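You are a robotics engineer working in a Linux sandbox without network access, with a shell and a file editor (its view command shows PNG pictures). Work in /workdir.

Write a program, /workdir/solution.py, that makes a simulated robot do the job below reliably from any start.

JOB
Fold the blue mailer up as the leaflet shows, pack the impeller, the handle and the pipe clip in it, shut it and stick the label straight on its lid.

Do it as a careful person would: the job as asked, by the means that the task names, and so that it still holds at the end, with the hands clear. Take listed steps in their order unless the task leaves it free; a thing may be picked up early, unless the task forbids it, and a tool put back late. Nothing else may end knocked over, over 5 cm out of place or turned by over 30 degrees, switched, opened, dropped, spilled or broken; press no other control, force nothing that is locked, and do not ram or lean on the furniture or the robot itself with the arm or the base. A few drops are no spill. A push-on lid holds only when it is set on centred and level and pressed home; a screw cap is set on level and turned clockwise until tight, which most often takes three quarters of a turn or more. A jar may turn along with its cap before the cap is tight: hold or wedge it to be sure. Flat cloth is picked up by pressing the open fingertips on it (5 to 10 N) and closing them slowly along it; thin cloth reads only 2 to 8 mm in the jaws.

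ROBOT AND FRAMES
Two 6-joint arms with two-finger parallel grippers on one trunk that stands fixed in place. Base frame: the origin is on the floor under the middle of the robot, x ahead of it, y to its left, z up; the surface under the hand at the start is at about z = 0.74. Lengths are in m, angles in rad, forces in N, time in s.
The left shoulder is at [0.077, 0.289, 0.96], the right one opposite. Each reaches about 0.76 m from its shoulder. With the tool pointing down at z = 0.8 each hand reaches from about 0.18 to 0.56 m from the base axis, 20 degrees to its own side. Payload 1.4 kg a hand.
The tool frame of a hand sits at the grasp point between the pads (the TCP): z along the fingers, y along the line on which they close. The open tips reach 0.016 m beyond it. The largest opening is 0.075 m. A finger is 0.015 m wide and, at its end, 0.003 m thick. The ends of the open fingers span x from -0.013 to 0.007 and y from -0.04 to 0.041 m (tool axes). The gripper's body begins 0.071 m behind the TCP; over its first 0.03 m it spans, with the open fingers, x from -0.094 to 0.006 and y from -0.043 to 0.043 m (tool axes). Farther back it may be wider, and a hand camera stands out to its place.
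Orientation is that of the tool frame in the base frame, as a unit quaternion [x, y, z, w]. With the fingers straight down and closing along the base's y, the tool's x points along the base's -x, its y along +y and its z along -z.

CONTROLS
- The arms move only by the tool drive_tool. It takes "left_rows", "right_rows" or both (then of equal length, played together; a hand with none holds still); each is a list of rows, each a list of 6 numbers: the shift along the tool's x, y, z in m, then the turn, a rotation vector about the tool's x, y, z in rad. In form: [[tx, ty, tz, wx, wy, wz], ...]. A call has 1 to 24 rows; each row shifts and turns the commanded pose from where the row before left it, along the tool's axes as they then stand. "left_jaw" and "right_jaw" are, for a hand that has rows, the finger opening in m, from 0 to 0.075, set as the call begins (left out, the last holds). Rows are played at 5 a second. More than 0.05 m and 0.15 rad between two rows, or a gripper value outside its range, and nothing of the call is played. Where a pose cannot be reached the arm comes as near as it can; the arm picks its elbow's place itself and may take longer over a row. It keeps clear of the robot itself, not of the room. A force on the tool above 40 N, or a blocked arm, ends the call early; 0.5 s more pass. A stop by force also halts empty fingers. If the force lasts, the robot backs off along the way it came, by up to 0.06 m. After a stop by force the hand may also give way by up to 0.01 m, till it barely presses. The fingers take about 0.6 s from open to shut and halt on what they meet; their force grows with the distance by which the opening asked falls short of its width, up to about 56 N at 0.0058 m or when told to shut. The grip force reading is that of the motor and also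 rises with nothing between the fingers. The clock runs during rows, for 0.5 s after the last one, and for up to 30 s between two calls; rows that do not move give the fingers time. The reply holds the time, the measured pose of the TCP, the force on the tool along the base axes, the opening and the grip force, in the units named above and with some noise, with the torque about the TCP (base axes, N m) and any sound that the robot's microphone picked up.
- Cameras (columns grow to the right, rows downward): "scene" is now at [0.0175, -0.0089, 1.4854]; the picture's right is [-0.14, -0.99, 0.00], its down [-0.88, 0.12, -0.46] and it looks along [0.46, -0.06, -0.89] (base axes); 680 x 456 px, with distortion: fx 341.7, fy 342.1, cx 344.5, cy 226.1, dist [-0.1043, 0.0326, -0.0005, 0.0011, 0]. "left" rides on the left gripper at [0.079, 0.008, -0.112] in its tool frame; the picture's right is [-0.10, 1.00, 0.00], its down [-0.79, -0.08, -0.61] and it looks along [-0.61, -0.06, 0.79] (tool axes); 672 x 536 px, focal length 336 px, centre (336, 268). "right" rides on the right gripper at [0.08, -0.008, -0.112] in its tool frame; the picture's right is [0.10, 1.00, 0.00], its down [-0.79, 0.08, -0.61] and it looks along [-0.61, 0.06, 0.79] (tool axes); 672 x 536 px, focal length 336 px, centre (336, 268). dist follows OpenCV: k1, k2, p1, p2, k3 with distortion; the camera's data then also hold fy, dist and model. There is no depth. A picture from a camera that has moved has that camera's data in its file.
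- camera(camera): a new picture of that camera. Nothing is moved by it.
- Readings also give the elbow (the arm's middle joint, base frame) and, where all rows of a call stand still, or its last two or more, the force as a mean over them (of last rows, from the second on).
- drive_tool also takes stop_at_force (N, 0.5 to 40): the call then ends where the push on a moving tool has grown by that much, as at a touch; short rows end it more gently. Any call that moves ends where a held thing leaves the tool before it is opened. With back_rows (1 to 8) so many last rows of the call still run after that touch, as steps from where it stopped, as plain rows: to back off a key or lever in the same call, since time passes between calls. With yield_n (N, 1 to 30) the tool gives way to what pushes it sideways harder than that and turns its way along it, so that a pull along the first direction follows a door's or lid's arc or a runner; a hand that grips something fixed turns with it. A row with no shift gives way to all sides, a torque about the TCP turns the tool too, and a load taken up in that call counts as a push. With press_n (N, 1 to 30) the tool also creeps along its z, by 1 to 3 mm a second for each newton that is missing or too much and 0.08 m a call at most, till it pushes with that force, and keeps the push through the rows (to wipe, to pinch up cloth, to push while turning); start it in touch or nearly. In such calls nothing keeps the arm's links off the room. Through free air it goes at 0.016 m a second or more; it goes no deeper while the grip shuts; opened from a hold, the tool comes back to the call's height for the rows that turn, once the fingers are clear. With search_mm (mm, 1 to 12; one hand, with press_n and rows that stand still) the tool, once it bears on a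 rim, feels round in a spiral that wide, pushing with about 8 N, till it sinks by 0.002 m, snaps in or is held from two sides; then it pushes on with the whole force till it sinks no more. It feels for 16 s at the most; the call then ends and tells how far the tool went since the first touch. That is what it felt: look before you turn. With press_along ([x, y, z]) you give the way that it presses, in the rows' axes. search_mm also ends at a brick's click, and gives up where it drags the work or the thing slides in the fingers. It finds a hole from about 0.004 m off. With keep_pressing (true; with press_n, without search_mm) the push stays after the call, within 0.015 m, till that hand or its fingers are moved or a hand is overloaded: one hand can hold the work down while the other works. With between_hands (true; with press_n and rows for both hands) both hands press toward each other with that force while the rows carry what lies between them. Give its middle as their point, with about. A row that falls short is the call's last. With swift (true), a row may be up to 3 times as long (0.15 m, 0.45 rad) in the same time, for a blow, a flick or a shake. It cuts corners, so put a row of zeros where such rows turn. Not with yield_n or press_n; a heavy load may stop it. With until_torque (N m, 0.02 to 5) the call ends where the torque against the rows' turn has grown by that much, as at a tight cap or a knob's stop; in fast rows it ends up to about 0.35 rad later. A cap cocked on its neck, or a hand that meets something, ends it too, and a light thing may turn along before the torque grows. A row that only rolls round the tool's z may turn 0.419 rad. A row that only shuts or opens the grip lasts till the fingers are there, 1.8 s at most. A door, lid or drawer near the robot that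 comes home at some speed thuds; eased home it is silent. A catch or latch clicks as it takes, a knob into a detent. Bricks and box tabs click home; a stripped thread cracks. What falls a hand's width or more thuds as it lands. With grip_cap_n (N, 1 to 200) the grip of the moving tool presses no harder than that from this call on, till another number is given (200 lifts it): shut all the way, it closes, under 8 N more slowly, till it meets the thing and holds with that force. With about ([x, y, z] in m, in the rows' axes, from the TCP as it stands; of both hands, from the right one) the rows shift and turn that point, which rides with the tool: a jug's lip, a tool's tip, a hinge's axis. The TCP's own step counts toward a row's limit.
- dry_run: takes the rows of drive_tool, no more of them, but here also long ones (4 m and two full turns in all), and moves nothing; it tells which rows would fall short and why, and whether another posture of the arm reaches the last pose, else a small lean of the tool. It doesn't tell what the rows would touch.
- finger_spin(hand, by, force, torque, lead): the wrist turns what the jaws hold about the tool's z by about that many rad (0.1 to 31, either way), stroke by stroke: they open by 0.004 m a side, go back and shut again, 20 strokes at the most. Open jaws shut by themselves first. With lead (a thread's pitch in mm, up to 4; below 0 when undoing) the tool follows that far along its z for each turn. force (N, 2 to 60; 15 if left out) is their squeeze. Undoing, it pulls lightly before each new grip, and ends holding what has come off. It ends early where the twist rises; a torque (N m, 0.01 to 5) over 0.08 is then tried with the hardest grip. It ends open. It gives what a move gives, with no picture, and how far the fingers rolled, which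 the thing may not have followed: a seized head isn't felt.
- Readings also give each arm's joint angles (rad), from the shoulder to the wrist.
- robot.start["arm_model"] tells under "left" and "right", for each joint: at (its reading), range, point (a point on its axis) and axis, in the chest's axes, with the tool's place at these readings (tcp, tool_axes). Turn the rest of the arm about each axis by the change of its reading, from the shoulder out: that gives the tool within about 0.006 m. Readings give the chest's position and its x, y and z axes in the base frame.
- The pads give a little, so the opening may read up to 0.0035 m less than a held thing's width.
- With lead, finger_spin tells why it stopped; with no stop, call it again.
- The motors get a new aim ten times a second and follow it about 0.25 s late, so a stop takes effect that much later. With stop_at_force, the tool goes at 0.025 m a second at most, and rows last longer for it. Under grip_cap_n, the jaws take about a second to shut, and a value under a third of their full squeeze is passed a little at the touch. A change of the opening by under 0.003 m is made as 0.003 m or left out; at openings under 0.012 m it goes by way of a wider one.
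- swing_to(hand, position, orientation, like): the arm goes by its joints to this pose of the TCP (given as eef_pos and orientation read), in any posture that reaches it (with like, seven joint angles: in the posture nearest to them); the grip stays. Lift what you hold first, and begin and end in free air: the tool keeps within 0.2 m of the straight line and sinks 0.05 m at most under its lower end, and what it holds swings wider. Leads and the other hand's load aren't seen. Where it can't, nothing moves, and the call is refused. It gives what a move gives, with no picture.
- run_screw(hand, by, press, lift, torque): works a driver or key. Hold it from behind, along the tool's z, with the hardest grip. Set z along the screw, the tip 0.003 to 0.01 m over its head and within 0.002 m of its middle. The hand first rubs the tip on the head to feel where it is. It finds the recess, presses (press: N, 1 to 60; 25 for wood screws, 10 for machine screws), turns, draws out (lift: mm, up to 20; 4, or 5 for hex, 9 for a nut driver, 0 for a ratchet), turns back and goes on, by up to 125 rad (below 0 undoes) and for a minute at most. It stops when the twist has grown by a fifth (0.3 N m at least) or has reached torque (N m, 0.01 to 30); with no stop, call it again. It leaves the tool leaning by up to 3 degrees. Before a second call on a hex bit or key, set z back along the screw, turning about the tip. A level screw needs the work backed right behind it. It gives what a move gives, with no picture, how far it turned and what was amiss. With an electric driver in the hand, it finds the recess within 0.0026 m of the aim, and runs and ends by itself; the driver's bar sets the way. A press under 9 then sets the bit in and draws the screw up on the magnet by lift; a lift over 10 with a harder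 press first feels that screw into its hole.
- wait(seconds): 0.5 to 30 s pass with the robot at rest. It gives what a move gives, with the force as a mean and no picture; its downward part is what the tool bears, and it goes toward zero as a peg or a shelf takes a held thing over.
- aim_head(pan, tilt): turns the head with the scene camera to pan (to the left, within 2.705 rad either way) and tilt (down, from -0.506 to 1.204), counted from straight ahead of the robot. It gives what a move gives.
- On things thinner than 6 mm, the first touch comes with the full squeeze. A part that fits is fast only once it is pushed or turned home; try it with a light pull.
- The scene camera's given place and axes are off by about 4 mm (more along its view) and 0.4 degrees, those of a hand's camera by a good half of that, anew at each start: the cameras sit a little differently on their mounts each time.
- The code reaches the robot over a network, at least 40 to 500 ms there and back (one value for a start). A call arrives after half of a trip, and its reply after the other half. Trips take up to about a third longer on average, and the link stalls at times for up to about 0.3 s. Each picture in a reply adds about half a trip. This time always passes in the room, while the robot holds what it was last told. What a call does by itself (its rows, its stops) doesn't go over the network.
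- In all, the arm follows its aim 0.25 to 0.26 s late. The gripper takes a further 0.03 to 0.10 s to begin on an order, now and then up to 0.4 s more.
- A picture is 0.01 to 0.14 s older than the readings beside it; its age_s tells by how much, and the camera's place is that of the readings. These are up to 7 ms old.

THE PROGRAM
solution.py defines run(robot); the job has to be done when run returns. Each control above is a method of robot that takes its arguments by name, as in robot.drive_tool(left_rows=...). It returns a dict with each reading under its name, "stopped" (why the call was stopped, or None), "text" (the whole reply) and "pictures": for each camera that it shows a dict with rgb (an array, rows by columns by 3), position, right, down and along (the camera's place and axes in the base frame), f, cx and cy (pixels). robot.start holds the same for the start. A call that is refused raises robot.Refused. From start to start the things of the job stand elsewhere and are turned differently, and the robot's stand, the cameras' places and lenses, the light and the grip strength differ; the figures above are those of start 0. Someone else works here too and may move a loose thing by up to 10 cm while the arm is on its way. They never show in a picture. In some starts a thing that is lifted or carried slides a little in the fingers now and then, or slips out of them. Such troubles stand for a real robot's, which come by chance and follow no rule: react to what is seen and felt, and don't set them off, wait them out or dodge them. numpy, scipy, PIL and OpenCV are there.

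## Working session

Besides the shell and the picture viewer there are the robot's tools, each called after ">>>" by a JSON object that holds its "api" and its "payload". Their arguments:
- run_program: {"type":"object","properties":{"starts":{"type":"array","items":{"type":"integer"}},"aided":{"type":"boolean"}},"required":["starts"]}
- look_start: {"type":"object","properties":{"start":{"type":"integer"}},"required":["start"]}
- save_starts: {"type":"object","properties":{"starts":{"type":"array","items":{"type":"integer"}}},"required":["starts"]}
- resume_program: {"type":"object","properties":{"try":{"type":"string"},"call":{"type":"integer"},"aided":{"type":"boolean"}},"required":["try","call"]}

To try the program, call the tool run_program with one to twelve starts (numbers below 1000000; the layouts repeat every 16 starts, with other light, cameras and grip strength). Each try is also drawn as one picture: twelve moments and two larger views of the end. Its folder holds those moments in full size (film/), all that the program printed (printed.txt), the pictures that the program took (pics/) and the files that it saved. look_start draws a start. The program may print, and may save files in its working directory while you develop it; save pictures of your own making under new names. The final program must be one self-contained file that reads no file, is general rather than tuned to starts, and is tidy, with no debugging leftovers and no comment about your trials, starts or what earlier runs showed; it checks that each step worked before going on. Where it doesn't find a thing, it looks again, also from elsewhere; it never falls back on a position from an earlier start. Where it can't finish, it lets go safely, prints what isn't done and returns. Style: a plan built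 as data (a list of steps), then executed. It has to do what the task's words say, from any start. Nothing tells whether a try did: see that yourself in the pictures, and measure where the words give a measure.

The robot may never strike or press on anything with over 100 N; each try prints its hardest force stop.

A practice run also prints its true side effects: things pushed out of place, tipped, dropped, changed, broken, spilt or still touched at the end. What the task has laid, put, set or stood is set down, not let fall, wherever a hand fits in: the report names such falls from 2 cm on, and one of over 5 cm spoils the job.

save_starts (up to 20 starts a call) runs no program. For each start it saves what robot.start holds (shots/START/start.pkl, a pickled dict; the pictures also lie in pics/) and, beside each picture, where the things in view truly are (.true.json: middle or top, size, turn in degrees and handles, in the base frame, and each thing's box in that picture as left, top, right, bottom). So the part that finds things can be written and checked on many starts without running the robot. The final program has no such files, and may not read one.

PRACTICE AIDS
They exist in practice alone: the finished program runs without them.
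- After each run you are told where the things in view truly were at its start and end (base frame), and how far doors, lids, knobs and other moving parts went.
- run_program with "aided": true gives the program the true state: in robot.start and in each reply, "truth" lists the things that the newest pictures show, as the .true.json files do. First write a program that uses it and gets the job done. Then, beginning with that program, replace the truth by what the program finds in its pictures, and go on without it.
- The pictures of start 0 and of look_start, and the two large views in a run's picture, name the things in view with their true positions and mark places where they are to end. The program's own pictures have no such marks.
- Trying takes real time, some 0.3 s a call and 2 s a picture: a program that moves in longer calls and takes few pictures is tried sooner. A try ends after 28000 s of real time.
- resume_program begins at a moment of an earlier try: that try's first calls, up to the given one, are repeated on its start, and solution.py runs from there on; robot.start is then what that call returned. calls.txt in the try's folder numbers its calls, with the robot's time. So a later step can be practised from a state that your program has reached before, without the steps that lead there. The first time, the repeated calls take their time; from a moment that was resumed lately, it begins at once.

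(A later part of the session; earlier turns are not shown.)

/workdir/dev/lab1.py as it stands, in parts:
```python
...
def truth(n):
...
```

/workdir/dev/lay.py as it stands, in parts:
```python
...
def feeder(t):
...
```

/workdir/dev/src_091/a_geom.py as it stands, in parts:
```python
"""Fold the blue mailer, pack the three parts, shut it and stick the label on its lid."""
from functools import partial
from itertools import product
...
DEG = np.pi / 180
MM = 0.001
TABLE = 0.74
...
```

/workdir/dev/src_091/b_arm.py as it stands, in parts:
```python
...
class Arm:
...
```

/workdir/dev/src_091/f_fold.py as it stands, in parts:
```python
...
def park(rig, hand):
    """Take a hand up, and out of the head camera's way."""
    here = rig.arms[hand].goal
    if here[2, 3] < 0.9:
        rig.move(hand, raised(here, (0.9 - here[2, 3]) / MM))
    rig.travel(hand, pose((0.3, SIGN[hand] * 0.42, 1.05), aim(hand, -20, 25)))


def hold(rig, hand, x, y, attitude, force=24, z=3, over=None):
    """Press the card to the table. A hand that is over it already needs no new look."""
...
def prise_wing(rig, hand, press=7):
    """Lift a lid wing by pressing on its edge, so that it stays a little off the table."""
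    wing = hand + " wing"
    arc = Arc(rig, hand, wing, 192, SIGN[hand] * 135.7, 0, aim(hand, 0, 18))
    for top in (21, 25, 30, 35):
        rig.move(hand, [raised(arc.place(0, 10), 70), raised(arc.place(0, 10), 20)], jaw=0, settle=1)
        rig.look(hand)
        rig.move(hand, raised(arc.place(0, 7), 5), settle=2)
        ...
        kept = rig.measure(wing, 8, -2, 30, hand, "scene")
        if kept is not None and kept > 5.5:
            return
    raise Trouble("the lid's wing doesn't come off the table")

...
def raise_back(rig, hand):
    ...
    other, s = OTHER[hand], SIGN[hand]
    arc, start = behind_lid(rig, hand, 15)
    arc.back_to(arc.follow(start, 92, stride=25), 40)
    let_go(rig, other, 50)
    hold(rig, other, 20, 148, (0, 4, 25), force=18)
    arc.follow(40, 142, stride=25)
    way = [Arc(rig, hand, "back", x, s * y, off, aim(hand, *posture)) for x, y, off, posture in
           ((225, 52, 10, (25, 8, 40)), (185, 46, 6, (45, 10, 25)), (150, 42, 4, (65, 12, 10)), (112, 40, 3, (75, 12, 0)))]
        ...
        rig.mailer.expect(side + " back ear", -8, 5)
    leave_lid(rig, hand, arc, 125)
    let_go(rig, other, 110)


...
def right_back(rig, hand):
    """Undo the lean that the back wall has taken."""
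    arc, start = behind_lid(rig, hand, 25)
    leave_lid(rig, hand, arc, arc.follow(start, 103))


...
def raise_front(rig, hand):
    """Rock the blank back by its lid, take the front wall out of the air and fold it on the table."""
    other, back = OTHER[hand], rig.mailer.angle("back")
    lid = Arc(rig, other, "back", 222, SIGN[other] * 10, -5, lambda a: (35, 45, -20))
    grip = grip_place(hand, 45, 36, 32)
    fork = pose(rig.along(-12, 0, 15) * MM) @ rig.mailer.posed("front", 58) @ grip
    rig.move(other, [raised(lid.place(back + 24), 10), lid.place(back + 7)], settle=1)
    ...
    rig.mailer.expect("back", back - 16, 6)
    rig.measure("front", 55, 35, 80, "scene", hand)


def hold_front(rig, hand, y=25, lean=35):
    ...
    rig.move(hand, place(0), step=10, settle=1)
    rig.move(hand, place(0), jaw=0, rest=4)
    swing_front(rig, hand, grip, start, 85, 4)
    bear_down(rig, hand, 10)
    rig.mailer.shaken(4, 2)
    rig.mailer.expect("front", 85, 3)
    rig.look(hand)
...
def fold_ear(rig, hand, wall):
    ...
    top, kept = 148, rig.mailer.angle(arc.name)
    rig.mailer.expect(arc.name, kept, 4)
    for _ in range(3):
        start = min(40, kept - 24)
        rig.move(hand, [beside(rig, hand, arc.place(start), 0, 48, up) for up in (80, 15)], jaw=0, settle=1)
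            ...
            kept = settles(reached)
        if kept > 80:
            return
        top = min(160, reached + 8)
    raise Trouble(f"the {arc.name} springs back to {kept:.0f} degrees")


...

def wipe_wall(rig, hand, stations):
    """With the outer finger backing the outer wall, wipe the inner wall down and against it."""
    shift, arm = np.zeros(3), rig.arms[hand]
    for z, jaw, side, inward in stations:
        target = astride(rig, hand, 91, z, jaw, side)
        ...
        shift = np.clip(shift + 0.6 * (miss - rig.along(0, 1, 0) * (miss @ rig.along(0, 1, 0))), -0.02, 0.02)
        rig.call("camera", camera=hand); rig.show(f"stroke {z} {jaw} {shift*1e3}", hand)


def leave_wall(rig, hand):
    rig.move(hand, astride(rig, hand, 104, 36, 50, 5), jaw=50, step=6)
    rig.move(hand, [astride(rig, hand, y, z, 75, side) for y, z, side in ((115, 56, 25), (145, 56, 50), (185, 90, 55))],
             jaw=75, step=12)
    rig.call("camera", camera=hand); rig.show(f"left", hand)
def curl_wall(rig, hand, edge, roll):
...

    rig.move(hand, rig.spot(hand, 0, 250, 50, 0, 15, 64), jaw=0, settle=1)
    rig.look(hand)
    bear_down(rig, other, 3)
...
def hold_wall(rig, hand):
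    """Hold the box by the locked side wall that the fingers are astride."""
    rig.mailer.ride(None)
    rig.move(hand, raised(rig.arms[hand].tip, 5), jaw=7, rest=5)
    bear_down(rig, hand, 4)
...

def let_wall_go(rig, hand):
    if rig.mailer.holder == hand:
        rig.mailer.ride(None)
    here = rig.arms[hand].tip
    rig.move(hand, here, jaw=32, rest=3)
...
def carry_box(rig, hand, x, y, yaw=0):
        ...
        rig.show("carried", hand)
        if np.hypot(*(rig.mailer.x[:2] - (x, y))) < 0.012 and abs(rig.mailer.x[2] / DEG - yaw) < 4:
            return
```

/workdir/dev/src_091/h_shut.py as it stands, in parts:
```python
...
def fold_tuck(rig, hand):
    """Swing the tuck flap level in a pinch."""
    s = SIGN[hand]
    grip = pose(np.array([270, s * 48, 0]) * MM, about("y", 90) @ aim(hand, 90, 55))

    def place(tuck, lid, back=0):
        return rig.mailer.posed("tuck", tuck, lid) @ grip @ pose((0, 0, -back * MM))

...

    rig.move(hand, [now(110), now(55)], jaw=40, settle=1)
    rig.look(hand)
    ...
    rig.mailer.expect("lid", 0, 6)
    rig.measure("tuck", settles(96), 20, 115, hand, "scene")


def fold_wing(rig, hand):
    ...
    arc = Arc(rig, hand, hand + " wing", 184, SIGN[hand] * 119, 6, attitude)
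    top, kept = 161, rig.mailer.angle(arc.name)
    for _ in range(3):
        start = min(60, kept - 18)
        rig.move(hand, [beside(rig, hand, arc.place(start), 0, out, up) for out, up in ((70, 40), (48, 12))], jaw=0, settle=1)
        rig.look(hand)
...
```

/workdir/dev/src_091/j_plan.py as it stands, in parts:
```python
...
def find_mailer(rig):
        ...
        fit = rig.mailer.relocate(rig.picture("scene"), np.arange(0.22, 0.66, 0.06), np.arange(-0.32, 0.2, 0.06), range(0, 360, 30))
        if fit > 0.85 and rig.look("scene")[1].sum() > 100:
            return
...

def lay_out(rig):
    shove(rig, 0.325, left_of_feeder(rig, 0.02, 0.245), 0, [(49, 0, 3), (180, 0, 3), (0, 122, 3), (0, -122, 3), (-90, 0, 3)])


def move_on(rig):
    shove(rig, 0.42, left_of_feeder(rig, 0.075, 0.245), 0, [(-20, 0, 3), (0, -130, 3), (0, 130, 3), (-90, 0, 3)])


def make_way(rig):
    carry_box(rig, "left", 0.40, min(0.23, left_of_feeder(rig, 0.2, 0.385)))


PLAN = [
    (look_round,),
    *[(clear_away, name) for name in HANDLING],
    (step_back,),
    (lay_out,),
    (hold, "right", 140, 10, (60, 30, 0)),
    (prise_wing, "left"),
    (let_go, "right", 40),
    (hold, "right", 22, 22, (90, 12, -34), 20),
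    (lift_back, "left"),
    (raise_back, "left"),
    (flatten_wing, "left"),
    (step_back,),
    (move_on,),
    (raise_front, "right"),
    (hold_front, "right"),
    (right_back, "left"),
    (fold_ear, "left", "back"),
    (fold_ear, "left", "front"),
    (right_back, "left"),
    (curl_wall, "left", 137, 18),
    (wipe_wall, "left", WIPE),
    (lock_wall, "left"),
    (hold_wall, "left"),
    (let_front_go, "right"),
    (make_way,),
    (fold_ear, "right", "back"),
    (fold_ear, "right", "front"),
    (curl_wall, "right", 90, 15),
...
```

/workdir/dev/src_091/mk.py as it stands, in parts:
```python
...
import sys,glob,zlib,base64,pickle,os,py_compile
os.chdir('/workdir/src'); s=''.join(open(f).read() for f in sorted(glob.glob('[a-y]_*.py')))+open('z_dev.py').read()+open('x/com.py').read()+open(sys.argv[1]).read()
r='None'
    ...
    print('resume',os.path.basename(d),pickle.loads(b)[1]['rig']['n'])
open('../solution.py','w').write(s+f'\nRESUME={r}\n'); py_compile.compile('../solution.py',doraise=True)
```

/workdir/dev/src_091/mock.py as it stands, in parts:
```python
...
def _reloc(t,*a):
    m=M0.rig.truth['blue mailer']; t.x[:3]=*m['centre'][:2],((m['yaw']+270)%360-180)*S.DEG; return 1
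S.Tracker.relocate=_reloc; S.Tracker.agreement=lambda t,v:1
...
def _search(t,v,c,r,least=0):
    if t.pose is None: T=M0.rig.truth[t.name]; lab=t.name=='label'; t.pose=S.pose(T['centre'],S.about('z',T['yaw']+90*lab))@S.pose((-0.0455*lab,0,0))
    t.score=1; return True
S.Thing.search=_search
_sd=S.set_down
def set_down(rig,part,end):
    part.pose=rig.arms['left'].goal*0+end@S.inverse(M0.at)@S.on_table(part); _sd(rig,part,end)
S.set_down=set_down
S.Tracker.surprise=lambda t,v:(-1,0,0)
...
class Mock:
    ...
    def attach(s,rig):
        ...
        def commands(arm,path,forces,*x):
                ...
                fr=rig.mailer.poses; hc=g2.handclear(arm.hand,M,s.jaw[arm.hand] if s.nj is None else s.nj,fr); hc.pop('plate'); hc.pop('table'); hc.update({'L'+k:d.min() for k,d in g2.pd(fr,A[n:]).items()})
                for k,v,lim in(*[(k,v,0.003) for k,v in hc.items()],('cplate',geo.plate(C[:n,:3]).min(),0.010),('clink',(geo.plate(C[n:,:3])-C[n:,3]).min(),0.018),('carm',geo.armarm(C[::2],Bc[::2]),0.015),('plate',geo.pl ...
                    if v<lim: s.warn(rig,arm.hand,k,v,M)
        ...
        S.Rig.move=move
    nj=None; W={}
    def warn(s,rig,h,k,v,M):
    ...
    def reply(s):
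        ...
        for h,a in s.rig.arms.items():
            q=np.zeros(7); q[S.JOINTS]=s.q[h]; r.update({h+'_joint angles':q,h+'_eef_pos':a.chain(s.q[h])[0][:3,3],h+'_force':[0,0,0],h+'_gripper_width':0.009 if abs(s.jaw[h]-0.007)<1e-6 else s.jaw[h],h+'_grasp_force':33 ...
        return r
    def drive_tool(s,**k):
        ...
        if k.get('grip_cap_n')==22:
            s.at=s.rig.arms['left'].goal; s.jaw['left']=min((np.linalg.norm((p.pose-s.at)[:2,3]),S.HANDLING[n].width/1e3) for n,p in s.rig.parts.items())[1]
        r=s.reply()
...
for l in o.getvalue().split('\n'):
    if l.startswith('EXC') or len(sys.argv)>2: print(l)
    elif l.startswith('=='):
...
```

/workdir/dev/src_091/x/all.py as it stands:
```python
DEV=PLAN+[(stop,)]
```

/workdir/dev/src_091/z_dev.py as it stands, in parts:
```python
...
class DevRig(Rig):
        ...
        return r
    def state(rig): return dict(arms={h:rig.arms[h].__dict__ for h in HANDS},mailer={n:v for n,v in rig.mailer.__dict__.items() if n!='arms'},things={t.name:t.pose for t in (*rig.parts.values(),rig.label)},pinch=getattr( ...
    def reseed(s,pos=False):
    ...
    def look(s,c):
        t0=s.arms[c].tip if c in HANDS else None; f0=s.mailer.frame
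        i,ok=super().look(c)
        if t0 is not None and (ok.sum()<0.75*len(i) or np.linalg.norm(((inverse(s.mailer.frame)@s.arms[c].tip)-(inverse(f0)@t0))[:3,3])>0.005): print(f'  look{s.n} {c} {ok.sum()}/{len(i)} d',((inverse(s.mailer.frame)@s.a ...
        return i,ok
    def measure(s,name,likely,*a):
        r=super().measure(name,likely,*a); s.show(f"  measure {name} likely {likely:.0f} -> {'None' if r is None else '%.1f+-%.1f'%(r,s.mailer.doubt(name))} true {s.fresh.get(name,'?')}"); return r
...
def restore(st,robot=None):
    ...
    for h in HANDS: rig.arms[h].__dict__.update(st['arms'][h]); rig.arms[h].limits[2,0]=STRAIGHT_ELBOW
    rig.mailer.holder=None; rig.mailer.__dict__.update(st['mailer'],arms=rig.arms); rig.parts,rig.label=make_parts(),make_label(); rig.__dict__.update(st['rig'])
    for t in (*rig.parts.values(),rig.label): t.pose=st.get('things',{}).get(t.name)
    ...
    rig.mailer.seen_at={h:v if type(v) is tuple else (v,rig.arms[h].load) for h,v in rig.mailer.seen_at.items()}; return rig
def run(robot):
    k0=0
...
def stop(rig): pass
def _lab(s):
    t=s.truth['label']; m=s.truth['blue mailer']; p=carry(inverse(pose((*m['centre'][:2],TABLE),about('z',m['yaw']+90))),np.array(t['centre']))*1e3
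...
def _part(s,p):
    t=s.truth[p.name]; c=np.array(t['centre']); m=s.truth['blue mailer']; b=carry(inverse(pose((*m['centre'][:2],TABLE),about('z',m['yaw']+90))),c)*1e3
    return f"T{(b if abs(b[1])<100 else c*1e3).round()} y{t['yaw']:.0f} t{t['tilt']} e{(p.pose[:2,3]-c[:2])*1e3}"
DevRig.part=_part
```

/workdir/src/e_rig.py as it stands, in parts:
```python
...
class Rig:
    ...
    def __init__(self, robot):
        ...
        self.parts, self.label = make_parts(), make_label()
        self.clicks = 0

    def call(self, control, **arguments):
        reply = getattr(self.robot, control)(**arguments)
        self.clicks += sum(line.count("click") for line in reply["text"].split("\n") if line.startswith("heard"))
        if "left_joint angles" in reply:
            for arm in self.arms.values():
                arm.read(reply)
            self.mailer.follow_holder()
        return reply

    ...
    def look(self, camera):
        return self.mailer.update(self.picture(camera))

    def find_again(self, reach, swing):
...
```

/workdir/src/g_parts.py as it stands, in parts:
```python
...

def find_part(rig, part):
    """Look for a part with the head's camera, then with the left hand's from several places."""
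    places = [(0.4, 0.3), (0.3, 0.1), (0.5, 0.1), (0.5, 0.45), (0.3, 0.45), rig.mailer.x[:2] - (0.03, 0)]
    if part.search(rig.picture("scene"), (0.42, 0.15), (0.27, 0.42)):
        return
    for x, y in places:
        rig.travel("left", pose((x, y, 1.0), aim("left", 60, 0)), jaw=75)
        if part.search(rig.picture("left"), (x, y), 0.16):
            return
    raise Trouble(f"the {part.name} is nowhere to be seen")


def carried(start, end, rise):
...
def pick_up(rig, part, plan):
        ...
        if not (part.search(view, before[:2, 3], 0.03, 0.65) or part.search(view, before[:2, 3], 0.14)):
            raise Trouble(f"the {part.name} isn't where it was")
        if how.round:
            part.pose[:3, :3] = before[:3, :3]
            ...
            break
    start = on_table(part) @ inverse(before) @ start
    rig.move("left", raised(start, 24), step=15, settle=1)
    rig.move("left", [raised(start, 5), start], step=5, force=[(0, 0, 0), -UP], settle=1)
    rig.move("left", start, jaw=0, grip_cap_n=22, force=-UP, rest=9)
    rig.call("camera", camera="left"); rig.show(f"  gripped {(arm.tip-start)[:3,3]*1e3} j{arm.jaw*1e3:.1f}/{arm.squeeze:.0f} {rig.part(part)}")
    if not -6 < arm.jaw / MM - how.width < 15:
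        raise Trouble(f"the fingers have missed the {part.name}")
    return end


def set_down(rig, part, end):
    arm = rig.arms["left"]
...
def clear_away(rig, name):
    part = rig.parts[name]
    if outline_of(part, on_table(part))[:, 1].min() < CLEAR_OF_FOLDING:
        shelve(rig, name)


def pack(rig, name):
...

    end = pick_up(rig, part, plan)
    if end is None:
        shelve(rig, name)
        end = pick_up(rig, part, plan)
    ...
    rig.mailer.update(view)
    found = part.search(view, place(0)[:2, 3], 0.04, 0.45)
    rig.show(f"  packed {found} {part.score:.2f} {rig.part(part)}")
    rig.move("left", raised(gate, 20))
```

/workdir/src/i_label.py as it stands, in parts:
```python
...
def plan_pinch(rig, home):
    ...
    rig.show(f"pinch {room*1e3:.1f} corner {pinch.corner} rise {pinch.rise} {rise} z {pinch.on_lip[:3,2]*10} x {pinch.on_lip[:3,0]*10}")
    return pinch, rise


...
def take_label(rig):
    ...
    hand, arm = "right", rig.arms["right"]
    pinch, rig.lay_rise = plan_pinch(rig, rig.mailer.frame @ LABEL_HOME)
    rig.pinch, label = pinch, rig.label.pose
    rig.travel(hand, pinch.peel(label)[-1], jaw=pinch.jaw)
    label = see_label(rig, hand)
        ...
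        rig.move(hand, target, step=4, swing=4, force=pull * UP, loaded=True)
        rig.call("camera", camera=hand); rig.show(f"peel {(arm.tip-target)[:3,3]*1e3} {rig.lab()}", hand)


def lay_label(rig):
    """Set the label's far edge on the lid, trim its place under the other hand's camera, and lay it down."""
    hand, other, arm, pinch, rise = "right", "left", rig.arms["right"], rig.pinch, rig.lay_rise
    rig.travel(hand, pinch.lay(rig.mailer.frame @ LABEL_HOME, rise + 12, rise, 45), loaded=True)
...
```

```bash
cd /workdir/src && cat > /tmp/ed.py <<'E'
def sub(f,a,b,n=1):
    s=open('/workdir/src/'+f).read(); assert s.count(a)>=1,(f,a); assert n==0 or s.count(a)==1,('many',f,a); open('/workdir/src/'+f,'w').write(s.replace(a,b))
E
python3 - <<'E'
import sys; sys.path.insert(0,'/tmp'); from ed import sub
sub('a_geom.py','from functools import partial','from contextlib import suppress\nfrom functools import partial')
sub('e_rig.py','''        self.clicks = 0
''','''        self.clicks = 0
        self.taken_from = self.pinch = None
''')
sub('e_rig.py','''        reply = getattr(self.robot, control)(**arguments)
''','''        try:
            reply = getattr(self.robot, control)(**arguments)
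        except self.robot.Refused as refusal:
            for arm in self.arms.values():
                arm.resync()
            raise Trouble(f"{control} was refused: {refusal}") from None
''')
sub('e_rig.py','''        return self.mailer.update(self.picture(camera))
''','''        """Fit the mailer to a new picture. Where that surprises, make sure that nobody has moved it."""
        mailer, view = self.mailer, self.picture(camera)
        kept, frame = (mailer.x.copy(), mailer.cov.copy()), mailer.frame
        centre = carry(inverse(view.pose), frame[:3, 3])
        _, match = mailer.update(view)
        jump = np.linalg.norm(carry(view.pose, centre) - mailer.frame[:3, 3])
        self.odd=(jump,mailer.agreement(view),match.sum(),len(match))
        if not mailer.holder and (jump > 0.025 or mailer.agreement(view) < 0.8 or match.sum() < 0.45 * len(match)):
            mailer.x, mailer.cov = kept
            self.find_again(0.06, 15)
            if off_by(frame, mailer.frame)[0] > 20:
                raise Trouble("the mailer has been moved")
            mailer.update(view)
''')
sub('z_dev.py','''        t0=s.arms[c].tip if c in HANDS else None; f0=s.mailer.frame
        i,ok=super().look(c)
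        if t0 is not None and (ok.sum()<0.75*len(i) or np.linalg.norm(((inverse(s.mailer.frame)@s.arms[c].tip)-(inverse(f0)@t0))[:3,3])>0.005): print(f'  look{s.n} {c} {ok.sum()}/{len(i)} d',((inverse(s.mailer.frame)@s.arms[c].tip)-(inverse(f0)@t0))[:3,3]*1000)
        return i,ok
''','''        n=s.n+1
        try: super().look(c)
        finally:
            j,a,k,m=s.odd
            if j>0.012 or a<0.85 or k<0.6*m: print(f'  look{n} {c} {k}/{m} jump {j*1e3:.0f} agree {a:.2f}')
''')
s=open('z_dev.py').read()
a=s.index('def run(robot):'); b=s.index('def _lab(s):')
s=s[:a]+'''class Stop(BaseException): pass
def stop(rig): raise Stop
def run(robot):
    global recover
    k0=0
    if RESUME:
        k0,st=pickle.loads(zlib.decompress(base64.b64decode(RESUME))); rig=restore(st,robot); k0=k0 if STEP is None else STEP
    else: rig=DevRig(robot)
    if type(robot).__name__=='Mock': robot.attach(rig)
    skip=[k0]; rig.stage=k0
    def wrap(k,f):
        def step(rig,*a):
            if k<skip[0]: return
            skip[0]=0; rig.stage=k; rig.step=f.__name__
            print('==',k,f.__name__,*[x for x in a if len(str(x))<12],f'@{rig.n} t={rig.t:.0f}',*[f'{h[0]}-res {(m.sent-m.q-m.load)*1e3}' for h,m in rig.arms.items() if np.abs(m.sent-m.q-m.load).max()>0.042])
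            pickle.dump((k,rig.state()),open(f'ck{rig.n}.pkl','wb'))
            try: f(rig,*a)
            except Trouble as e:
                print('EXC',k,f'@{rig.n}',str(e)[:110],[f.name for f in traceback.extract_tb(e.__traceback__)][1:4]); raise
        return step
    count=iter(range(999)); plan=[(aim,[(wrap(next(count),f),*a) for f,*a in steps]) for aim,steps in DEV]
    try: carry_out(rig,plan)
    except Stop: pass
    except Exception as e: print('EXC',repr(e),[(f.name,f.lineno) for f in traceback.extract_tb(e.__traceback__)][1:])
    print('END',rig.stage,rig.n)
def upto(name,nth=0,extra=()):
    "PLAN cut before the nth step of that name"
    out=[]
    for aim,steps in PLAN:
        for i,(f,*a) in enumerate(steps):
            if f.__name__==name:
                if nth==0: return out+[(aim,steps[:i]+list(extra)+[(stop,)])]
                nth-=1
        out.append((aim,steps))
'''+s[b:]
s=s.replace("rig.mailer.holder=None; rig.mailer.__dict__","rig.taken_from=rig.pinch=None; rig.mailer.holder=None; rig.mailer.__dict__")
open('z_dev.py','w').write(s)
open('x/all.py','w').write('DEV=PLAN\n')
sub('mk.py',"RESUME={r}\\n","RESUME={r}\\nSTEP={sys.argv[4] if len(sys.argv)>4 else None}\\n")

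# folding steps that can be taken up again
sub('f_fold.py','''def hold(rig, hand, x, y, attitude''','''def is_down(rig, hand):
    return rig.where(hand)[2] < 100


def hold(rig, hand, x, y, attitude''')
sub('f_fold.py','''    wing = hand + " wing"
    arc =''','''    wing = hand + " wing"
    if rig.mailer.angle("back") > 12:
        return
    hold(rig, OTHER[hand], 140, 10, (60, 30, 0))
    arc =''')
sub('f_fold.py','''        if kept is not None and kept > 5.5:
            return
''','''        if kept is not None and kept > 5.5:
            return let_go(rig, OTHER[hand], 40)
''')
sub('f_fold.py','''    s = SIGN[hand]
    rig.move(hand, scoop(rig, hand, 186, 152, 22, 66)''','''    s = SIGN[hand]
    if rig.mailer.angle("back") > 12:
        return
    hold(rig, OTHER[hand], 22, 22, (90, 12, -34), over=20)
    rig.move(hand, scoop(rig, hand, 186, 152, 22, 66)''')
sub('f_fold.py','''    arc, start = behind_lid(rig, hand, 15)
    arc.back_to(arc.follow(start, 92, stride=25), 40)
    let_go(rig, other, 50)
    hold(rig, other, 20, 148, (0, 4, 25), force=18)
    arc.follow(40, 142, stride=25)
''','''    if is_down(rig, other):
        arc, start = behind_lid(rig, hand, 15)
        arc.back_to(arc.follow(start, 92, stride=25), 40)
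        let_go(rig, other, 50)
        hold(rig, other, 20, 148, (0, 4, 25), force=18)
        start = 40
    else:
        hold(rig, other, 20, 148, (0, 4, 25), force=18)
        arc, start = behind_lid(rig, hand, 15)
    arc.follow(start, 142, stride=25)
''')
sub('f_fold.py','''    leave_lid(rig, hand, arc, 125)
    let_go(rig, other, 110)
''','''    kept = leave_lid(rig, hand, arc, 125)
    let_go(rig, other, 110)
    if kept is None or kept < 78:
        raise Trouble("the back wall doesn't stay upright")
''')
sub('f_fold.py','''    arc, start = behind_lid(rig, hand, 25)
    leave_lid(rig, hand, arc, arc.follow(start, 103))
''','''    for top in (103, 110):
        if rig.mailer.angle("back") < (86 if top < 105 else 82):
            arc, start = behind_lid(rig, hand, 25)
            leave_lid(rig, hand, arc, arc.follow(start, top))
''')
sub('f_fold.py','''    other, back = OTHER[hand], rig.mailer.angle("back")
''','''    other, back = OTHER[hand], rig.mailer.angle("back")
    if rig.mailer.angle("front") > 40:
        return
''')
sub('f_fold.py','''    rig.measure("front", 55, 35, 80, "scene", hand)
''','''    kept = rig.measure("front", 55, -5, 80, "scene", hand)
    if kept is None or kept < 40:
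        raise Trouble("the front wall doesn't stay up")
''')
sub('f_fold.py','''    rig.move(hand, place(0), jaw=0, rest=4)
    swing_front(rig, hand, grip, start, 85, 4)
''','''    rig.move(hand, place(0), jaw=0, rest=4)
    if rig.arms[hand].jaw < MM:
        raise Trouble("the fingers have missed the front wall")
    swing_front(rig, hand, grip, start, 85, 4)
''')
sub('f_fold.py','''    rig.mailer.expect(arc.name, kept, 4)
    for _ in range(3):
''','''    if kept > 80:
        return
    rig.mailer.expect(arc.name, kept, 4)
    for _ in range(3):
''')
sub('f_fold.py','''    rig.move(hand, rig.spot(hand, 0, 250, 50, 0, 15, 64), jaw=0, settle=1)
''','''    if rig.mailer.angle(hand + " top") + rig.mailer.angle(inner) > 45:
        rig.move(hand, [astride(rig, hand, 185, z, 60, 52) for z in (110, 50)], jaw=60, settle=1)
        rig.look(hand)
        return rig.move(hand, [astride(rig, hand, y, z, 60, side) for y, z, side in ((140, 46, 48), (115, 54, 42), (92, 57, 36))],
                        step=6, force=rig.along(0, -s * 1.5, -0.5))
    rig.move(hand, rig.spot(hand, 0, 250, 50, 0, 15, 64), jaw=0, settle=1)
''')
sub('f_fold.py','''        leave_wall(rig, hand)
        raise''','''        leave_wall(rig, hand)
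        for name in ("outer", "top", "inner"):
            rig.mailer.expect(f"{hand} {name}", settles(90), 10)
        raise''')
sub('f_fold.py','''    """Hold the box by the locked side wall that the fingers are astride."""
    rig.mailer.ride(None)
''','''    """Hold the box by a locked side wall, which the fingers may be astride already."""
    if rig.mailer.holder == hand:
        return
    if not is_down(rig, hand):
        return grip_wall(rig, hand)
    rig.mailer.ride(None)
''')
sub('f_fold.py','''    here = rig.arms[hand].goal
    rig.move(hand, here, jaw=30, rest=3)
    rig.move(hand, [here @''','''    here = rig.arms[hand].goal
    if not is_down(rig, hand):
        return
    rig.move(hand, here, jaw=30, rest=3)
    rig.move(hand, [here @''')
sub('f_fold.py','''abs(rig.mailer.x[2] / DEG - yaw) < 4:
            return''','''abs(rig.mailer.x[2] / DEG - yaw) < 4:
            return
    if np.any(np.greater(off_by(rig.mailer.frame, pose((x, y, TABLE), about("z", yaw))), (25, 8))):
        raise Trouble("the box doesn't go along with the hand")''')
sub('h_shut.py','''    s = SIGN[hand]
    grip = pose(np.array([270''','''    s = SIGN[hand]
    grip = pose(np.array([270''')
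sub('h_shut.py','''    rig.move(hand, [now(110), now(55)]''','''    if rig.mailer.angle("tuck") > 35:
        return
    rig.move(hand, [now(110), now(55)]''')
sub('h_shut.py','''    rig.measure("tuck", settles(96), 20, 115, hand, "scene")
''','''    kept = rig.measure("tuck", settles(96), -5, 115, hand, "scene")
    if kept is not None and kept < 35:
        raise Trouble("the tuck flap hasn't taken its fold")
''')
sub('h_shut.py','''    top, kept = 161, rig.mailer.angle(arc.name)
''','''    top, kept = 161, rig.mailer.angle(arc.name)
    if kept > 88.5:
        return
''')
# parts
sub('g_parts.py','''    places = [(0.4, 0.3), (0.3, 0.1), (0.5, 0.1), (0.5, 0.45), (0.3, 0.45), rig.mailer.x[:2] - (0.03, 0)]
    if part.search(rig.picture("scene"), (0.42, 0.15), (0.27, 0.42)):
        return
    for x, y in places:
        rig.travel("left", pose((x, y, 1.0), aim("left", 60, 0)), jaw=75)
        if part.search(rig.picture("left"), (x, y), 0.16):
            return
''','''    if part.search(rig.picture("scene"), (0.42, 0.15), (0.27, 0.42)):
        return
    if rig.mailer.angle("left outer") > 80 and seen_inside(rig, part):
        return
    for least, (x, y) in product((0.72, 0.55), ((0.4, 0.3), (0.3, 0.1), (0.5, 0.1), (0.5, 0.45), (0.3, 0.45))):
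        rig.travel("left", pose((x, y, 1.02), aim("left", 60, 0)), jaw=75)
        if part.search(rig.picture("left"), (x, y), 0.16, least):
            return
''')
sub('g_parts.py','''def find_part(rig, part):''','''def seen_inside(rig, part):
    """Look down into the open box for a part."""
    for x, y in ((-18, 10), (-10, -25), (-18, 45)):
        rig.move("left", [rig.spot("left", x, y + out, 150, 90, 10, 0) for out in (150 * (rig.where("left")[1] > 150), 0)], jaw=75)
        if part.search(rig.picture("left"), rig.mailer.x[:2], 0.07, 0.45) and is_packed(rig, part):
            return True
    return False


def find_part(rig, part):''')
sub('g_parts.py','''            raise Trouble(f"the {part.name} isn't where it was")
''','''            part.pose = None
            raise Trouble(f"the {part.name} isn't where it was")
''')
sub('g_parts.py','''    start = on_table(part) @ inverse(before) @ start
''','''    start, part.pose = on_table(part) @ inverse(before) @ start, None
''')
sub('g_parts.py','''        raise Trouble(f"the fingers have missed the {part.name}")
''','''        raise Trouble(f"the fingers have missed the {part.name}")
    rig.taken_from = start
''')
sub('g_parts.py','''def set_down(rig, part, end):''','''def set_down(rig, end):''')
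sub('g_parts.py',''' j{arm.jaw*1e3:.1f}/{arm.squeeze:.0f} {rig.part(part)}")
    rig.move("left", end, jaw=arm.jaw / MM + 9, grip_cap_n=200, rest=4)
''',''' j{arm.jaw*1e3:.1f}/{arm.squeeze:.0f} {rig.part(rig.last)}")
    rig.taken_from = None
    rig.move("left", end, jaw=min(75, arm.jaw / MM + 9), grip_cap_n=200, rest=4)
''')
sub('g_parts.py','set_down(rig, part, ','set_down(rig, ',0)
sub('g_parts.py','''    part = rig.parts[name]
    if outline_of''','''    part = rig.parts[name]
    if part.pose is None:
        find_part(rig, part)
    if outline_of''')
sub('g_parts.py','''    end = pick_up(rig, part, plan)
    if end is None:
        shelve''','''    if part.pose is None:
        find_part(rig, part)
    if is_packed(rig, part):
        return
    end = pick_up(rig, part, plan)
    if end is None:
        shelve''')
sub('g_parts.py','''    found = part.search(view, place(0)[:2, 3], 0.04, 0.45)
    rig.show(f"  packed {found} {part.score:.2f} {rig.part(part)}")
    rig.move("left", raised(gate, 20))
''','''    found = part.search(view, place(0)[:2, 3], 0.04, 0.45) or seen_inside(rig, part)
    rig.show(f"  packed {found} {part.score:.2f} {rig.part(part)}")
    rig.move("left", raised(gate, 20))
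    if not (found and is_packed(rig, part)):
        raise Trouble(f"the {name} doesn't show in the box")
''')
sub('z_dev.py','''    t=s.truth[p.name]; c=''','''    p=s.parts[p] if type(p) is str else p; s.last=p.name
    t=s.truth[p.name]; c=''')
sub('z_dev.py',''' e{(p.pose[:2,3]-c[:2])*1e3}"''',''' "+(f"e{(p.pose[:2,3]-c[:2])*1e3}" if p.pose is not None else '')''')
sub('z_dev.py',"if t.pose is not None" if 0 else "things={t.name:t.pose","things={t.name:t.pose")
sub('i_label.py','''    pinch, rig.lay_rise = plan_pinch(rig, rig.mailer.frame @ LABEL_HOME)
    rig.pinch, label = pinch, rig.label.pose
''','''    pinch, label = plan_pinch(rig, rig.mailer.frame @ LABEL_HOME), rig.label.pose
''')
sub('i_label.py','''    return pinch, rise
''','''    pinch.last_rise = rise
    return pinch
''')
sub('i_label.py','''rig.show(f"peel {(arm.tip-target)[:3,3]*1e3} {rig.lab()}", hand)
''','''rig.show(f"peel {(arm.tip-target)[:3,3]*1e3} {rig.lab()}", hand)
    rig.pinch = pinch
''')
sub('i_label.py','rig.pinch, rig.lay_rise','rig.pinch, rig.pinch.last_rise')
s=open('j_plan.py').read()
a=s.index('def lay_out')
s=s[:a].replace('and rig.look("scene")[1].sum() > 100','and rig.mailer.update(rig.picture("scene"))[1].sum() > 100')+'''def lay_out(rig):
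    """Square the flat blank to the robot, near enough for both hands."""
    if rig.mailer.angle("back") < 12:
        shove(rig, 0.325, left_of_feeder(rig, 0.02, 0.26), 0)


def move_on(rig):
    """Make room in front of the blank."""
    shove(rig, 0.42, left_of_feeder(rig, 0.075, 0.26), 0, (14, 4))


def make_way(rig):
    """Make room for the right hand between the blank and the feeder."""
    carry_box(rig, "left", 0.40, min(0.23, left_of_feeder(rig, 0.2, 0.385)))


PLAN = [
    ("finding the things", [(look_round,)]),
    *[(f"putting the {name} aside", [(clear_away, name)]) for name in HANDLING],
    ("raising the back wall", [
        (step_back,), (lay_out,), (prise_wing, "left"), (lift_back, "left"), (raise_back, "left")]),
    ("flattening the lid's wing", [(flatten_wing, "left")]),
    ("folding the left side wall", [
        (step_back,), (move_on,), (raise_front, "right"), (hold_front, "right"), (right_back, "left"),
        (fold_ear, "left", "back"), (fold_ear, "left", "front"), (right_back, "left"),
        (curl_wall, "left", 137, 18), (wipe_wall, "left"), (lock_wall, "left")]),
    ("folding the right side wall", [
        (hold_wall, "left"), (let_front_go, "right"), (make_way,),
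        (fold_ear, "right", "back"), (fold_ear, "right", "front"),
        (curl_wall, "right", 90, 15), (wipe_wall, "right"), (lock_wall, "right")]),
    ("setting the box ready", [
        (let_wall_go, "right"), (hold_wall, "left"), (carry_box, "left", 0.41, 0.06), (let_wall_go, "left"), (step_back,)]),
    *[(f"packing the {name}", [(pack, name)]) for name in HANDLING],
    ("folding the tuck flap and the right wing", [
        (grip_wall, "left"), (fold_tuck, "right"), (fold_wing, "right"), (let_wall_go, "left")]),
    ("folding the left wing", [(grip_wall, "right"), (fold_wing, "left"), (let_wall_go, "right")]),
    ("shutting the lid", [(park, "right"), (shut_lid, "left")]),
    ("peeling the label", [(step_back,), (shove, 0.42, 0.0, 30, (25, 6)), (find_label,), (take_label,)]),
    ("laying the label on the lid", [(lay_label,)]),
    ("pressing the label down", [(press_label,)]),
]
TRIES = 4


# ---------------------------------------------------------------- carrying it out

def withdraw(rig, hand):
    """Put back the part that a hand holds, open it and draw it out the way its fingers point."""
    arm = rig.arms[hand]
    if hand == "left" and rig.taken_from is not None and arm.jaw > 5 * MM:
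        height = max(90, (arm.tip[2, 3] - TABLE) / MM)
        rig.move(hand, [pose((*place[:2, 3], TABLE + height * MM), place[:3, :3]) for place in (arm.tip, rig.taken_from)])
        set_down(rig, rig.taken_from)
    if arm.tip[2, 3] < 1.0 and not (hand == "right" and rig.pinch):
        rig.move(hand, arm.tip, jaw=np.clip(arm.jaw / MM + 10, 25, 75), grip_cap_n=200, rest=4)
        rig.move(hand, arm.goal @ pose((0, 0, -0.07)), step=10)
        rig.move(hand, pose((*arm.goal[:2, 3], max(0.97, arm.goal[2, 3])), arm.goal[:3, :3]))


def stand_clear(rig):
    """Let go safely and take both hands out of the way, the one that holds the mailer last."""
    hands = sorted(HANDS, key=lambda hand: hand == rig.mailer.holder)
    rig.mailer.ride(None)
    for action, hand in product((withdraw, park), hands):
        with suppress(Trouble):
            action(rig, hand)
    rig.taken_from = None


def take_stock(rig):
    """See afresh where the mailer is and how its panels stand."""
    mailer = rig.mailer
    for name in CREASES:
        mailer.expect(name, settles(mailer.angle(name)) if mailer.angle(name) > 100 else mailer.angle(name), 6)
    rig.find_again(0.06, 15)
    for hand in HANDS * (mailer.angle("back") > 12):
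        with suppress(Trouble):
            rig.travel(hand, rig.spot(hand, -20, 170, 215, 80, 5, -15), jaw=75)
            rig.look(hand)
            park(rig, hand)
    rig.show("stock "+" ".join(f"{short(n)}{mailer.angle(n):.0f}/{rig.fresh.get(n,'?')}" for n in CREASES))


def carry_out(rig, plan):
    """Do the stages in turn. After a trouble, let go, look and take the stage up again."""
    for done, (purpose, steps) in enumerate(plan):
        for attempt in range(TRIES):
            try:
                if attempt and done and not rig.pinch:
                    take_stock(rig)
                for step, *arguments in steps:
                    step(rig, *arguments)
                break
            except Trouble as trouble:
                print(f"Trouble in {purpose}: {trouble}.")
                stand_clear(rig)
        else:
            return print("Not done: " + "; ".join(purpose for purpose, _ in plan[done:]) + ".")
    print("The mailer is folded, packed, shut and labelled.")
'''
open('j_plan.py','w').write(s)
sub('f_fold.py','def wipe_wall(rig, hand, stations):','def wipe_wall(rig, hand):')
sub('f_fold.py','in stations:','in WIPE:')
s=open('f_fold.py').read()
import re
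w=re.search(r'WIPE = .*\n\n\n',s).group(0); s=s.replace(w,'').replace('def wipe_wall',w+'def wipe_wall'); open('f_fold.py','w').write(s)
sub('f_fold.py','''def let_wall_go(rig, hand):
''','''def let_wall_go(rig, hand):
    if not is_down(rig, hand):
        return
''')
sub('mock.py','''def set_down(rig,part,end):
    part.pose=rig.arms['left'].goal*0+end@S.inverse(M0.at)@S.on_table(part); _sd(rig,part,end)
''','''def set_down(rig,end):
    part=rig.parts[rig.last]; part.pose=end@S.inverse(M0.at)@M0.was[part.name]; _sd(rig,end)
''')
sub('mock.py',"    t.score=1; return True","    t.score=1; M0.was[t.name]=S.on_table(t); return True")
sub('mock.py',"nj=None; W={}","nj=None; W={}; was={}")
sub('mock.py',"min((np.linalg.norm((p.pose-s.at)[:2,3]),S.HANDLING[n].width/1e3) for n,p in s.rig.parts.items())[1]","S.HANDLING[s.rig.last].width/1e3")
sub('mock.py',"S.DEV[rig.stage][0] is not S.take_label","rig.step!='take_label'")
sub('mock.py',"    m=M0.rig.truth['blue mailer']; t.x","    if t.x[:2].any(): return 1\n    m=M0.rig.truth['blue mailer']; t.x")
sub('mock.py',"0.009 if abs(s.jaw[h]-0.007)<1e-6 else s.jaw[h]","0.009 if abs(s.jaw[h]-0.007)<1e-6 else max(s.jaw[h],0.002)")
sub('mock.py',"    if l.startswith('EXC') or","    if l.startswith(('EXC','stroke')) or")
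E
./mk.py x/all.py && (time python3 mock.py 15 > /tmp/m15.txt & python3 mock.py 2 > /tmp/m2.txt; wait); cut -c1-200 /tmp/m15.txt /tmp/m2.txt
```

```text
== 4 step_back @51 l:bent -3@51-51(-23,-464,160)
== 5 lay_out @55 r:bent -3@70-70(-79,149,160) l:bent -3@144-144(190,-4,160)
stroke right 12 [30.  0.  3.] [ 5.   0.  -8.7] to [439.4  46. ] -172 #55 
stroke right 4 [-83. 154.   0.] [ 4.3  2.5 -8.7] to [407.6 137.6] -150 #64 
stroke left 4 [ 69. 205.   0.] [ 5.   0.  -8.7] to [427.5 174.6] -133 #73 
stroke left 4 [-83. 154.   0.] [ 5.   0.  -8.7] to [345.3 226.1] -111 #82 
stroke left 12 [30.  0.  3.] [ 2.6  0.  -9.7] to [403.   91.6] -111 #91 
stroke left 4 [-83. 154.   0.] [ 5.   0.  -8.7] to [356.1 104.6] -100 #100 
stroke left 4 [ 69. 205.   0.] [ 5.   0.  -8.7] to [267.1 206.2] -44 #109 
stroke left 12 [30.  0.  3.] [ 1.3 -2.2 -9.7] to [341.4  78.2] -44 #119 
stroke left 4 [ 69. 205.   0.] [ 1.3 -2.2 -9.7] to [231.8  76. ] 0 #128 
stroke left 12 [180.   0.   3.] [ 2.6  0.  -9.7] to [325.  38.] 0 #138 
stroke left 12 [  0. 122.   3.] [ 0.  -5.  -8.7] to [420.  75.] 0 #233 
stroke 57 48 [0. 0. 0.] #329 l:[-4.  69.4 67.5] F[0 0 0] j48.0/33 
stroke 56 38 [0. 0. 0.] #331 l:[-4.  72.6 60.6] F[0 0 0] j38.0/33 
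stroke 50 34 [0. 0. 0.] #333 l:[-0.1 74.  50.6] F[0 0 0] j34.0/33 
stroke 40 32 [0. 0. 0.] #335 l:[ 7.6 75.  40. ] F[0 0 0] j32.0/33 
stroke 28 30 [0. 0. 0.] #337 l:[16.8 76.  28. ] F[0 0 0] j30.0/33 
stroke 20 30 [0. 0. 0.] #339 l:[23. 76. 20.] F[0 0 0] j30.0/33 
stroke 19 30 [ 0.  0. -0.] #341 l:[23. 76. 19.] F[0 0 0] j30.0/33 
stroke 57 48 [0. 0. 0.] #405 r:[ -4.  -69.4  67.5] F[0 0 0] j48.0/33 
stroke 56 38 [0. 0. 0.] #407 r:[ -4.  -72.6  60.6] F[0 0 0] j38.0/33 
stroke 50 34 [0. 0. 0.] #409 r:[ -0.1 -74.   50.6] F[0 0 0] j34.0/33 
stroke 40 32 [ 0.  0. -0.] #411 r:[  7.6 -75.   40. ] F[0 0 0] j32.0/33 
stroke 28 30 [ 0.  0. -0.] #413 r:[ 16.8 -76.   28. ] F[0 0 0] j30.0/33 
stroke 20 30 [ 0.  0. -0.] #415 r:[ 23. -76.  20.] F[0 0 0] j30.0/33 
stroke 19 30 [ 0.  0. -0.] #417 r:[ 23. -76.  19.] F[0 0 0] j30.0/33 
== 38 fold_tuck right @497 r:bent -6@501-501(35,-48,176)
== 45 shut_lid left @558 l:bent -9@558-560(58,0,242)
stroke left 0 [-42. 116.  50.] [ 4.3 -2.5 -8.7] to [443.4 -64.6] 30 #595 
stroke right 12 [ 0.   0.  69.5] [ 2.6  0.  -9.7] to [420.   0.] 30 #604 
stroke right 12 [30.  0.  3.] [ 2.6  0.  -9.7] to [355.5  70.7] -62 #55 
stroke left 4 [ 69. 205.   0.] [ 5.   0.  -8.7] to [262.9 102.5] -23 #64 
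stroke left 4 [256.  -89.6   0. ] [ 5.   0.  -8.7] to [269.  133.2] 0 #74 
stroke left 12 [30.  0.  3.] [ 1.3 -2.2 -9.7] to [325.  20.] 0 #83 
stroke left 12 [  0. 122.   3.] [ 0.  -5.  -8.7] to [420.  75.] 0 #178 
stroke 57 48 [ 0. -0.  0.] #274 l:[-4.  69.4 67.5] F[0 0 0] j48.0/33 
stroke 56 38 [ 0. -0.  0.] #276 l:[-4.  72.6 60.6] F[0 0 0] j38.0/33 
stroke 50 34 [ 0. -0.  0.] #278 l:[-0.1 74.  50.6] F[0 0 0] j34.0/33 
stroke 40 32 [ 0. -0.  0.] #280 l:[ 7.6 75.  40. ] F[0 0 0] j32.0/33 
stroke 28 30 [ 0. -0.  0.] #282 l:[16.8 76.  28. ] F[0 0 0] j30.0/33 
stroke 20 30 [ 0. -0.  0.] #284 l:[23. 76. 20.] F[0 0 0] j30.0/33 
stroke 19 30 [ 0. -0. -0.] #286 l:[23. 76. 19.] F[0 0 0] j30.0/33 
stroke 57 48 [0. 0. 0.] #350 r:[ -4.  -69.4  67.5] F[0 0 0] j48.0/33 
stroke 56 38 [0. 0. 0.] #352 r:[ -4.  -72.6  60.6] F[0 0 0] j38.0/33 
stroke 50 34 [0. 0. 0.] #354 r:[ -0.1 -74.   50.6] F[0 0 0] j34.0/33 
stroke 40 32 [ 0.  0. -0.] #356 r:[  7.6 -75.   40. ] F[0 0 0] j32.0/33 
stroke 28 30 [ 0.  0. -0.] #358 r:[ 16.8 -76.   28. ] F[0 0 0] j30.0/33 
stroke 20 30 [ 0.  0. -0.] #360 r:[ 23. -76.  20.] F[0 0 0] j30.0/33 
stroke 19 30 [ 0.  0. -0.] #362 r:[ 23. -76.  19.] F[0 0 0] j30.0/33 
== 38 fold_tuck right @442 r:bent -6@446-446(35,-48,176)
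== 45 shut_lid left @503 l:bent -9@503-505(58,0,242)
stroke left 0 [-42. 116.  50.] [ 4.3 -2.5 -8.7] to [443.4 -64.6] 30 #540 
stroke right 12 [ 0.   0.  69.5] [ 2.6  0.  -9.7] to [420.   0.] 30 #549 
real	0m47.649s
user	0m46.193s
sys	0m0.953s
```

```bash
cd /workdir/src && sed -i 's/rig.show(f"stroke {z} {jaw}/rig.show(f"wipe {z} {jaw}/' f_fold.py && echo "DEV=upto('raise_front')" > x/t.py && ./mk.py x/t.py && for p in "0 1" "3 4" "5 6" "7 8" "9 10" "11 12" "13 14"; do for s in $p; do python3 mock.py $s > /tmp/m$s.txt & done; wait; done; for s in 0 1 3 4 5 6 7 8 9 10 11 12 13 14; do echo "#$s $(grep -v '^stroke' /tmp/m$s.txt | cut -c1-120 | tr '\n' ' ') $(grep '^stroke' /tmp/m$s.txt | sed 's/stroke \(.\)[a-z]* \([0-9]*\).* to \(.*\) #.*/\1\2 \3;/' | tr -s ' ' | tr '\n' ' ')"; done; ./mk.py x/all.py
```

```text
#0  r12 [329.2 -1.5] 22; r4 [275.1 10.3] 0; l12 [325. 20.] 0; l12 [420. 75.] 0; 
#1 == 4 step_back @51 l:bent -3@51-51(56,488,160)  r4 [315.8 34.6] -0; l12 [325. 20.] 0; l12 [420. 75.] 0; 
#3  r12 [325.4 27. ] -7; l4 [308.8 21. ] 0; l12 [325. 20.] 0; l12 [420. 75.] 0; 
#4  r12 [331.3 46.1] -27; l4 [264.5 34.5] -0; l12 [325. 20.] 0; l12 [420. 75.] 0; 
#5 == 5 lay_out @56 r:feeder 11@59-59(256,-90,-0) r:bent -6@62-62(254,-85,160)  r4 [329.4 -63.6] 0; l12 [325. 20.] 0; l12 [420. 75.] 0; 
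#6  r4 [301.8 -6.6] -0; l12 [325. 20.] 0; l12 [420. 75.] 0; 
#7 == 5 lay_out @56 r:bent -1@63-63(254,-85,160)  r4 [358.1 38.2] -6; l12 [325.3 25.7] -6; l4 [311.8 20.7] -0; l12 [325. 20.] 0; l12 [420. 75.] 0; 
#8 == 4 step_back @52 l:bent -3@52-52(401,503,160)  r12 [330.4 -4.3] 25; r4 [268.7 7.5] 0; l12 [325. 20.] 0; l12 [420. 75.] 0; 
#9 == 4 step_back @37 l:bent -3@37-37(183,384,160) == 9 flatten_wing left @133 l:bent -2@139-139(55,188,165)  r4 [331.4 50.4] 0; l12 [325. 88.1] 0; l12 [420. 88.1] 0; 
#10 == 4 step_back @53 l:bent -3@53-53(-39,601,160)  l4 [ 271.9 -166.9] 0; l12 [325. 20.] 0; l12 [420. 75.] 0; 
#11 == 4 step_back @37 l:bent -3@37-37(230,404,160) == 5 lay_out @41 r:bent -2@47-47(254,-85,160)  r4 [256.8 53.1] -0; l12 [325. 23.4] 0; l12 [420. 75.] 0; 
#12  r4 [280.7 83.3] 0; l12 [325. 20.] 0; l12 [420. 75.] 0; 
#13 == 4 step_back @52 l:bent -5@52-52(339,397,160) == 5 lay_out @56 r:cplate 9@69-69(-107,-162,-0)  r12 [332.2 -7.9] 29; r4 [260.4 3.3] 0; l12 [325. 20.] 0; l12 [420. 75.] 0; 
#14 == 4 step_back @53 l:bent -3@53-53(302,445,160)  l12 [325. 18.] 2; l12 [420. 74.5] 2; 
```

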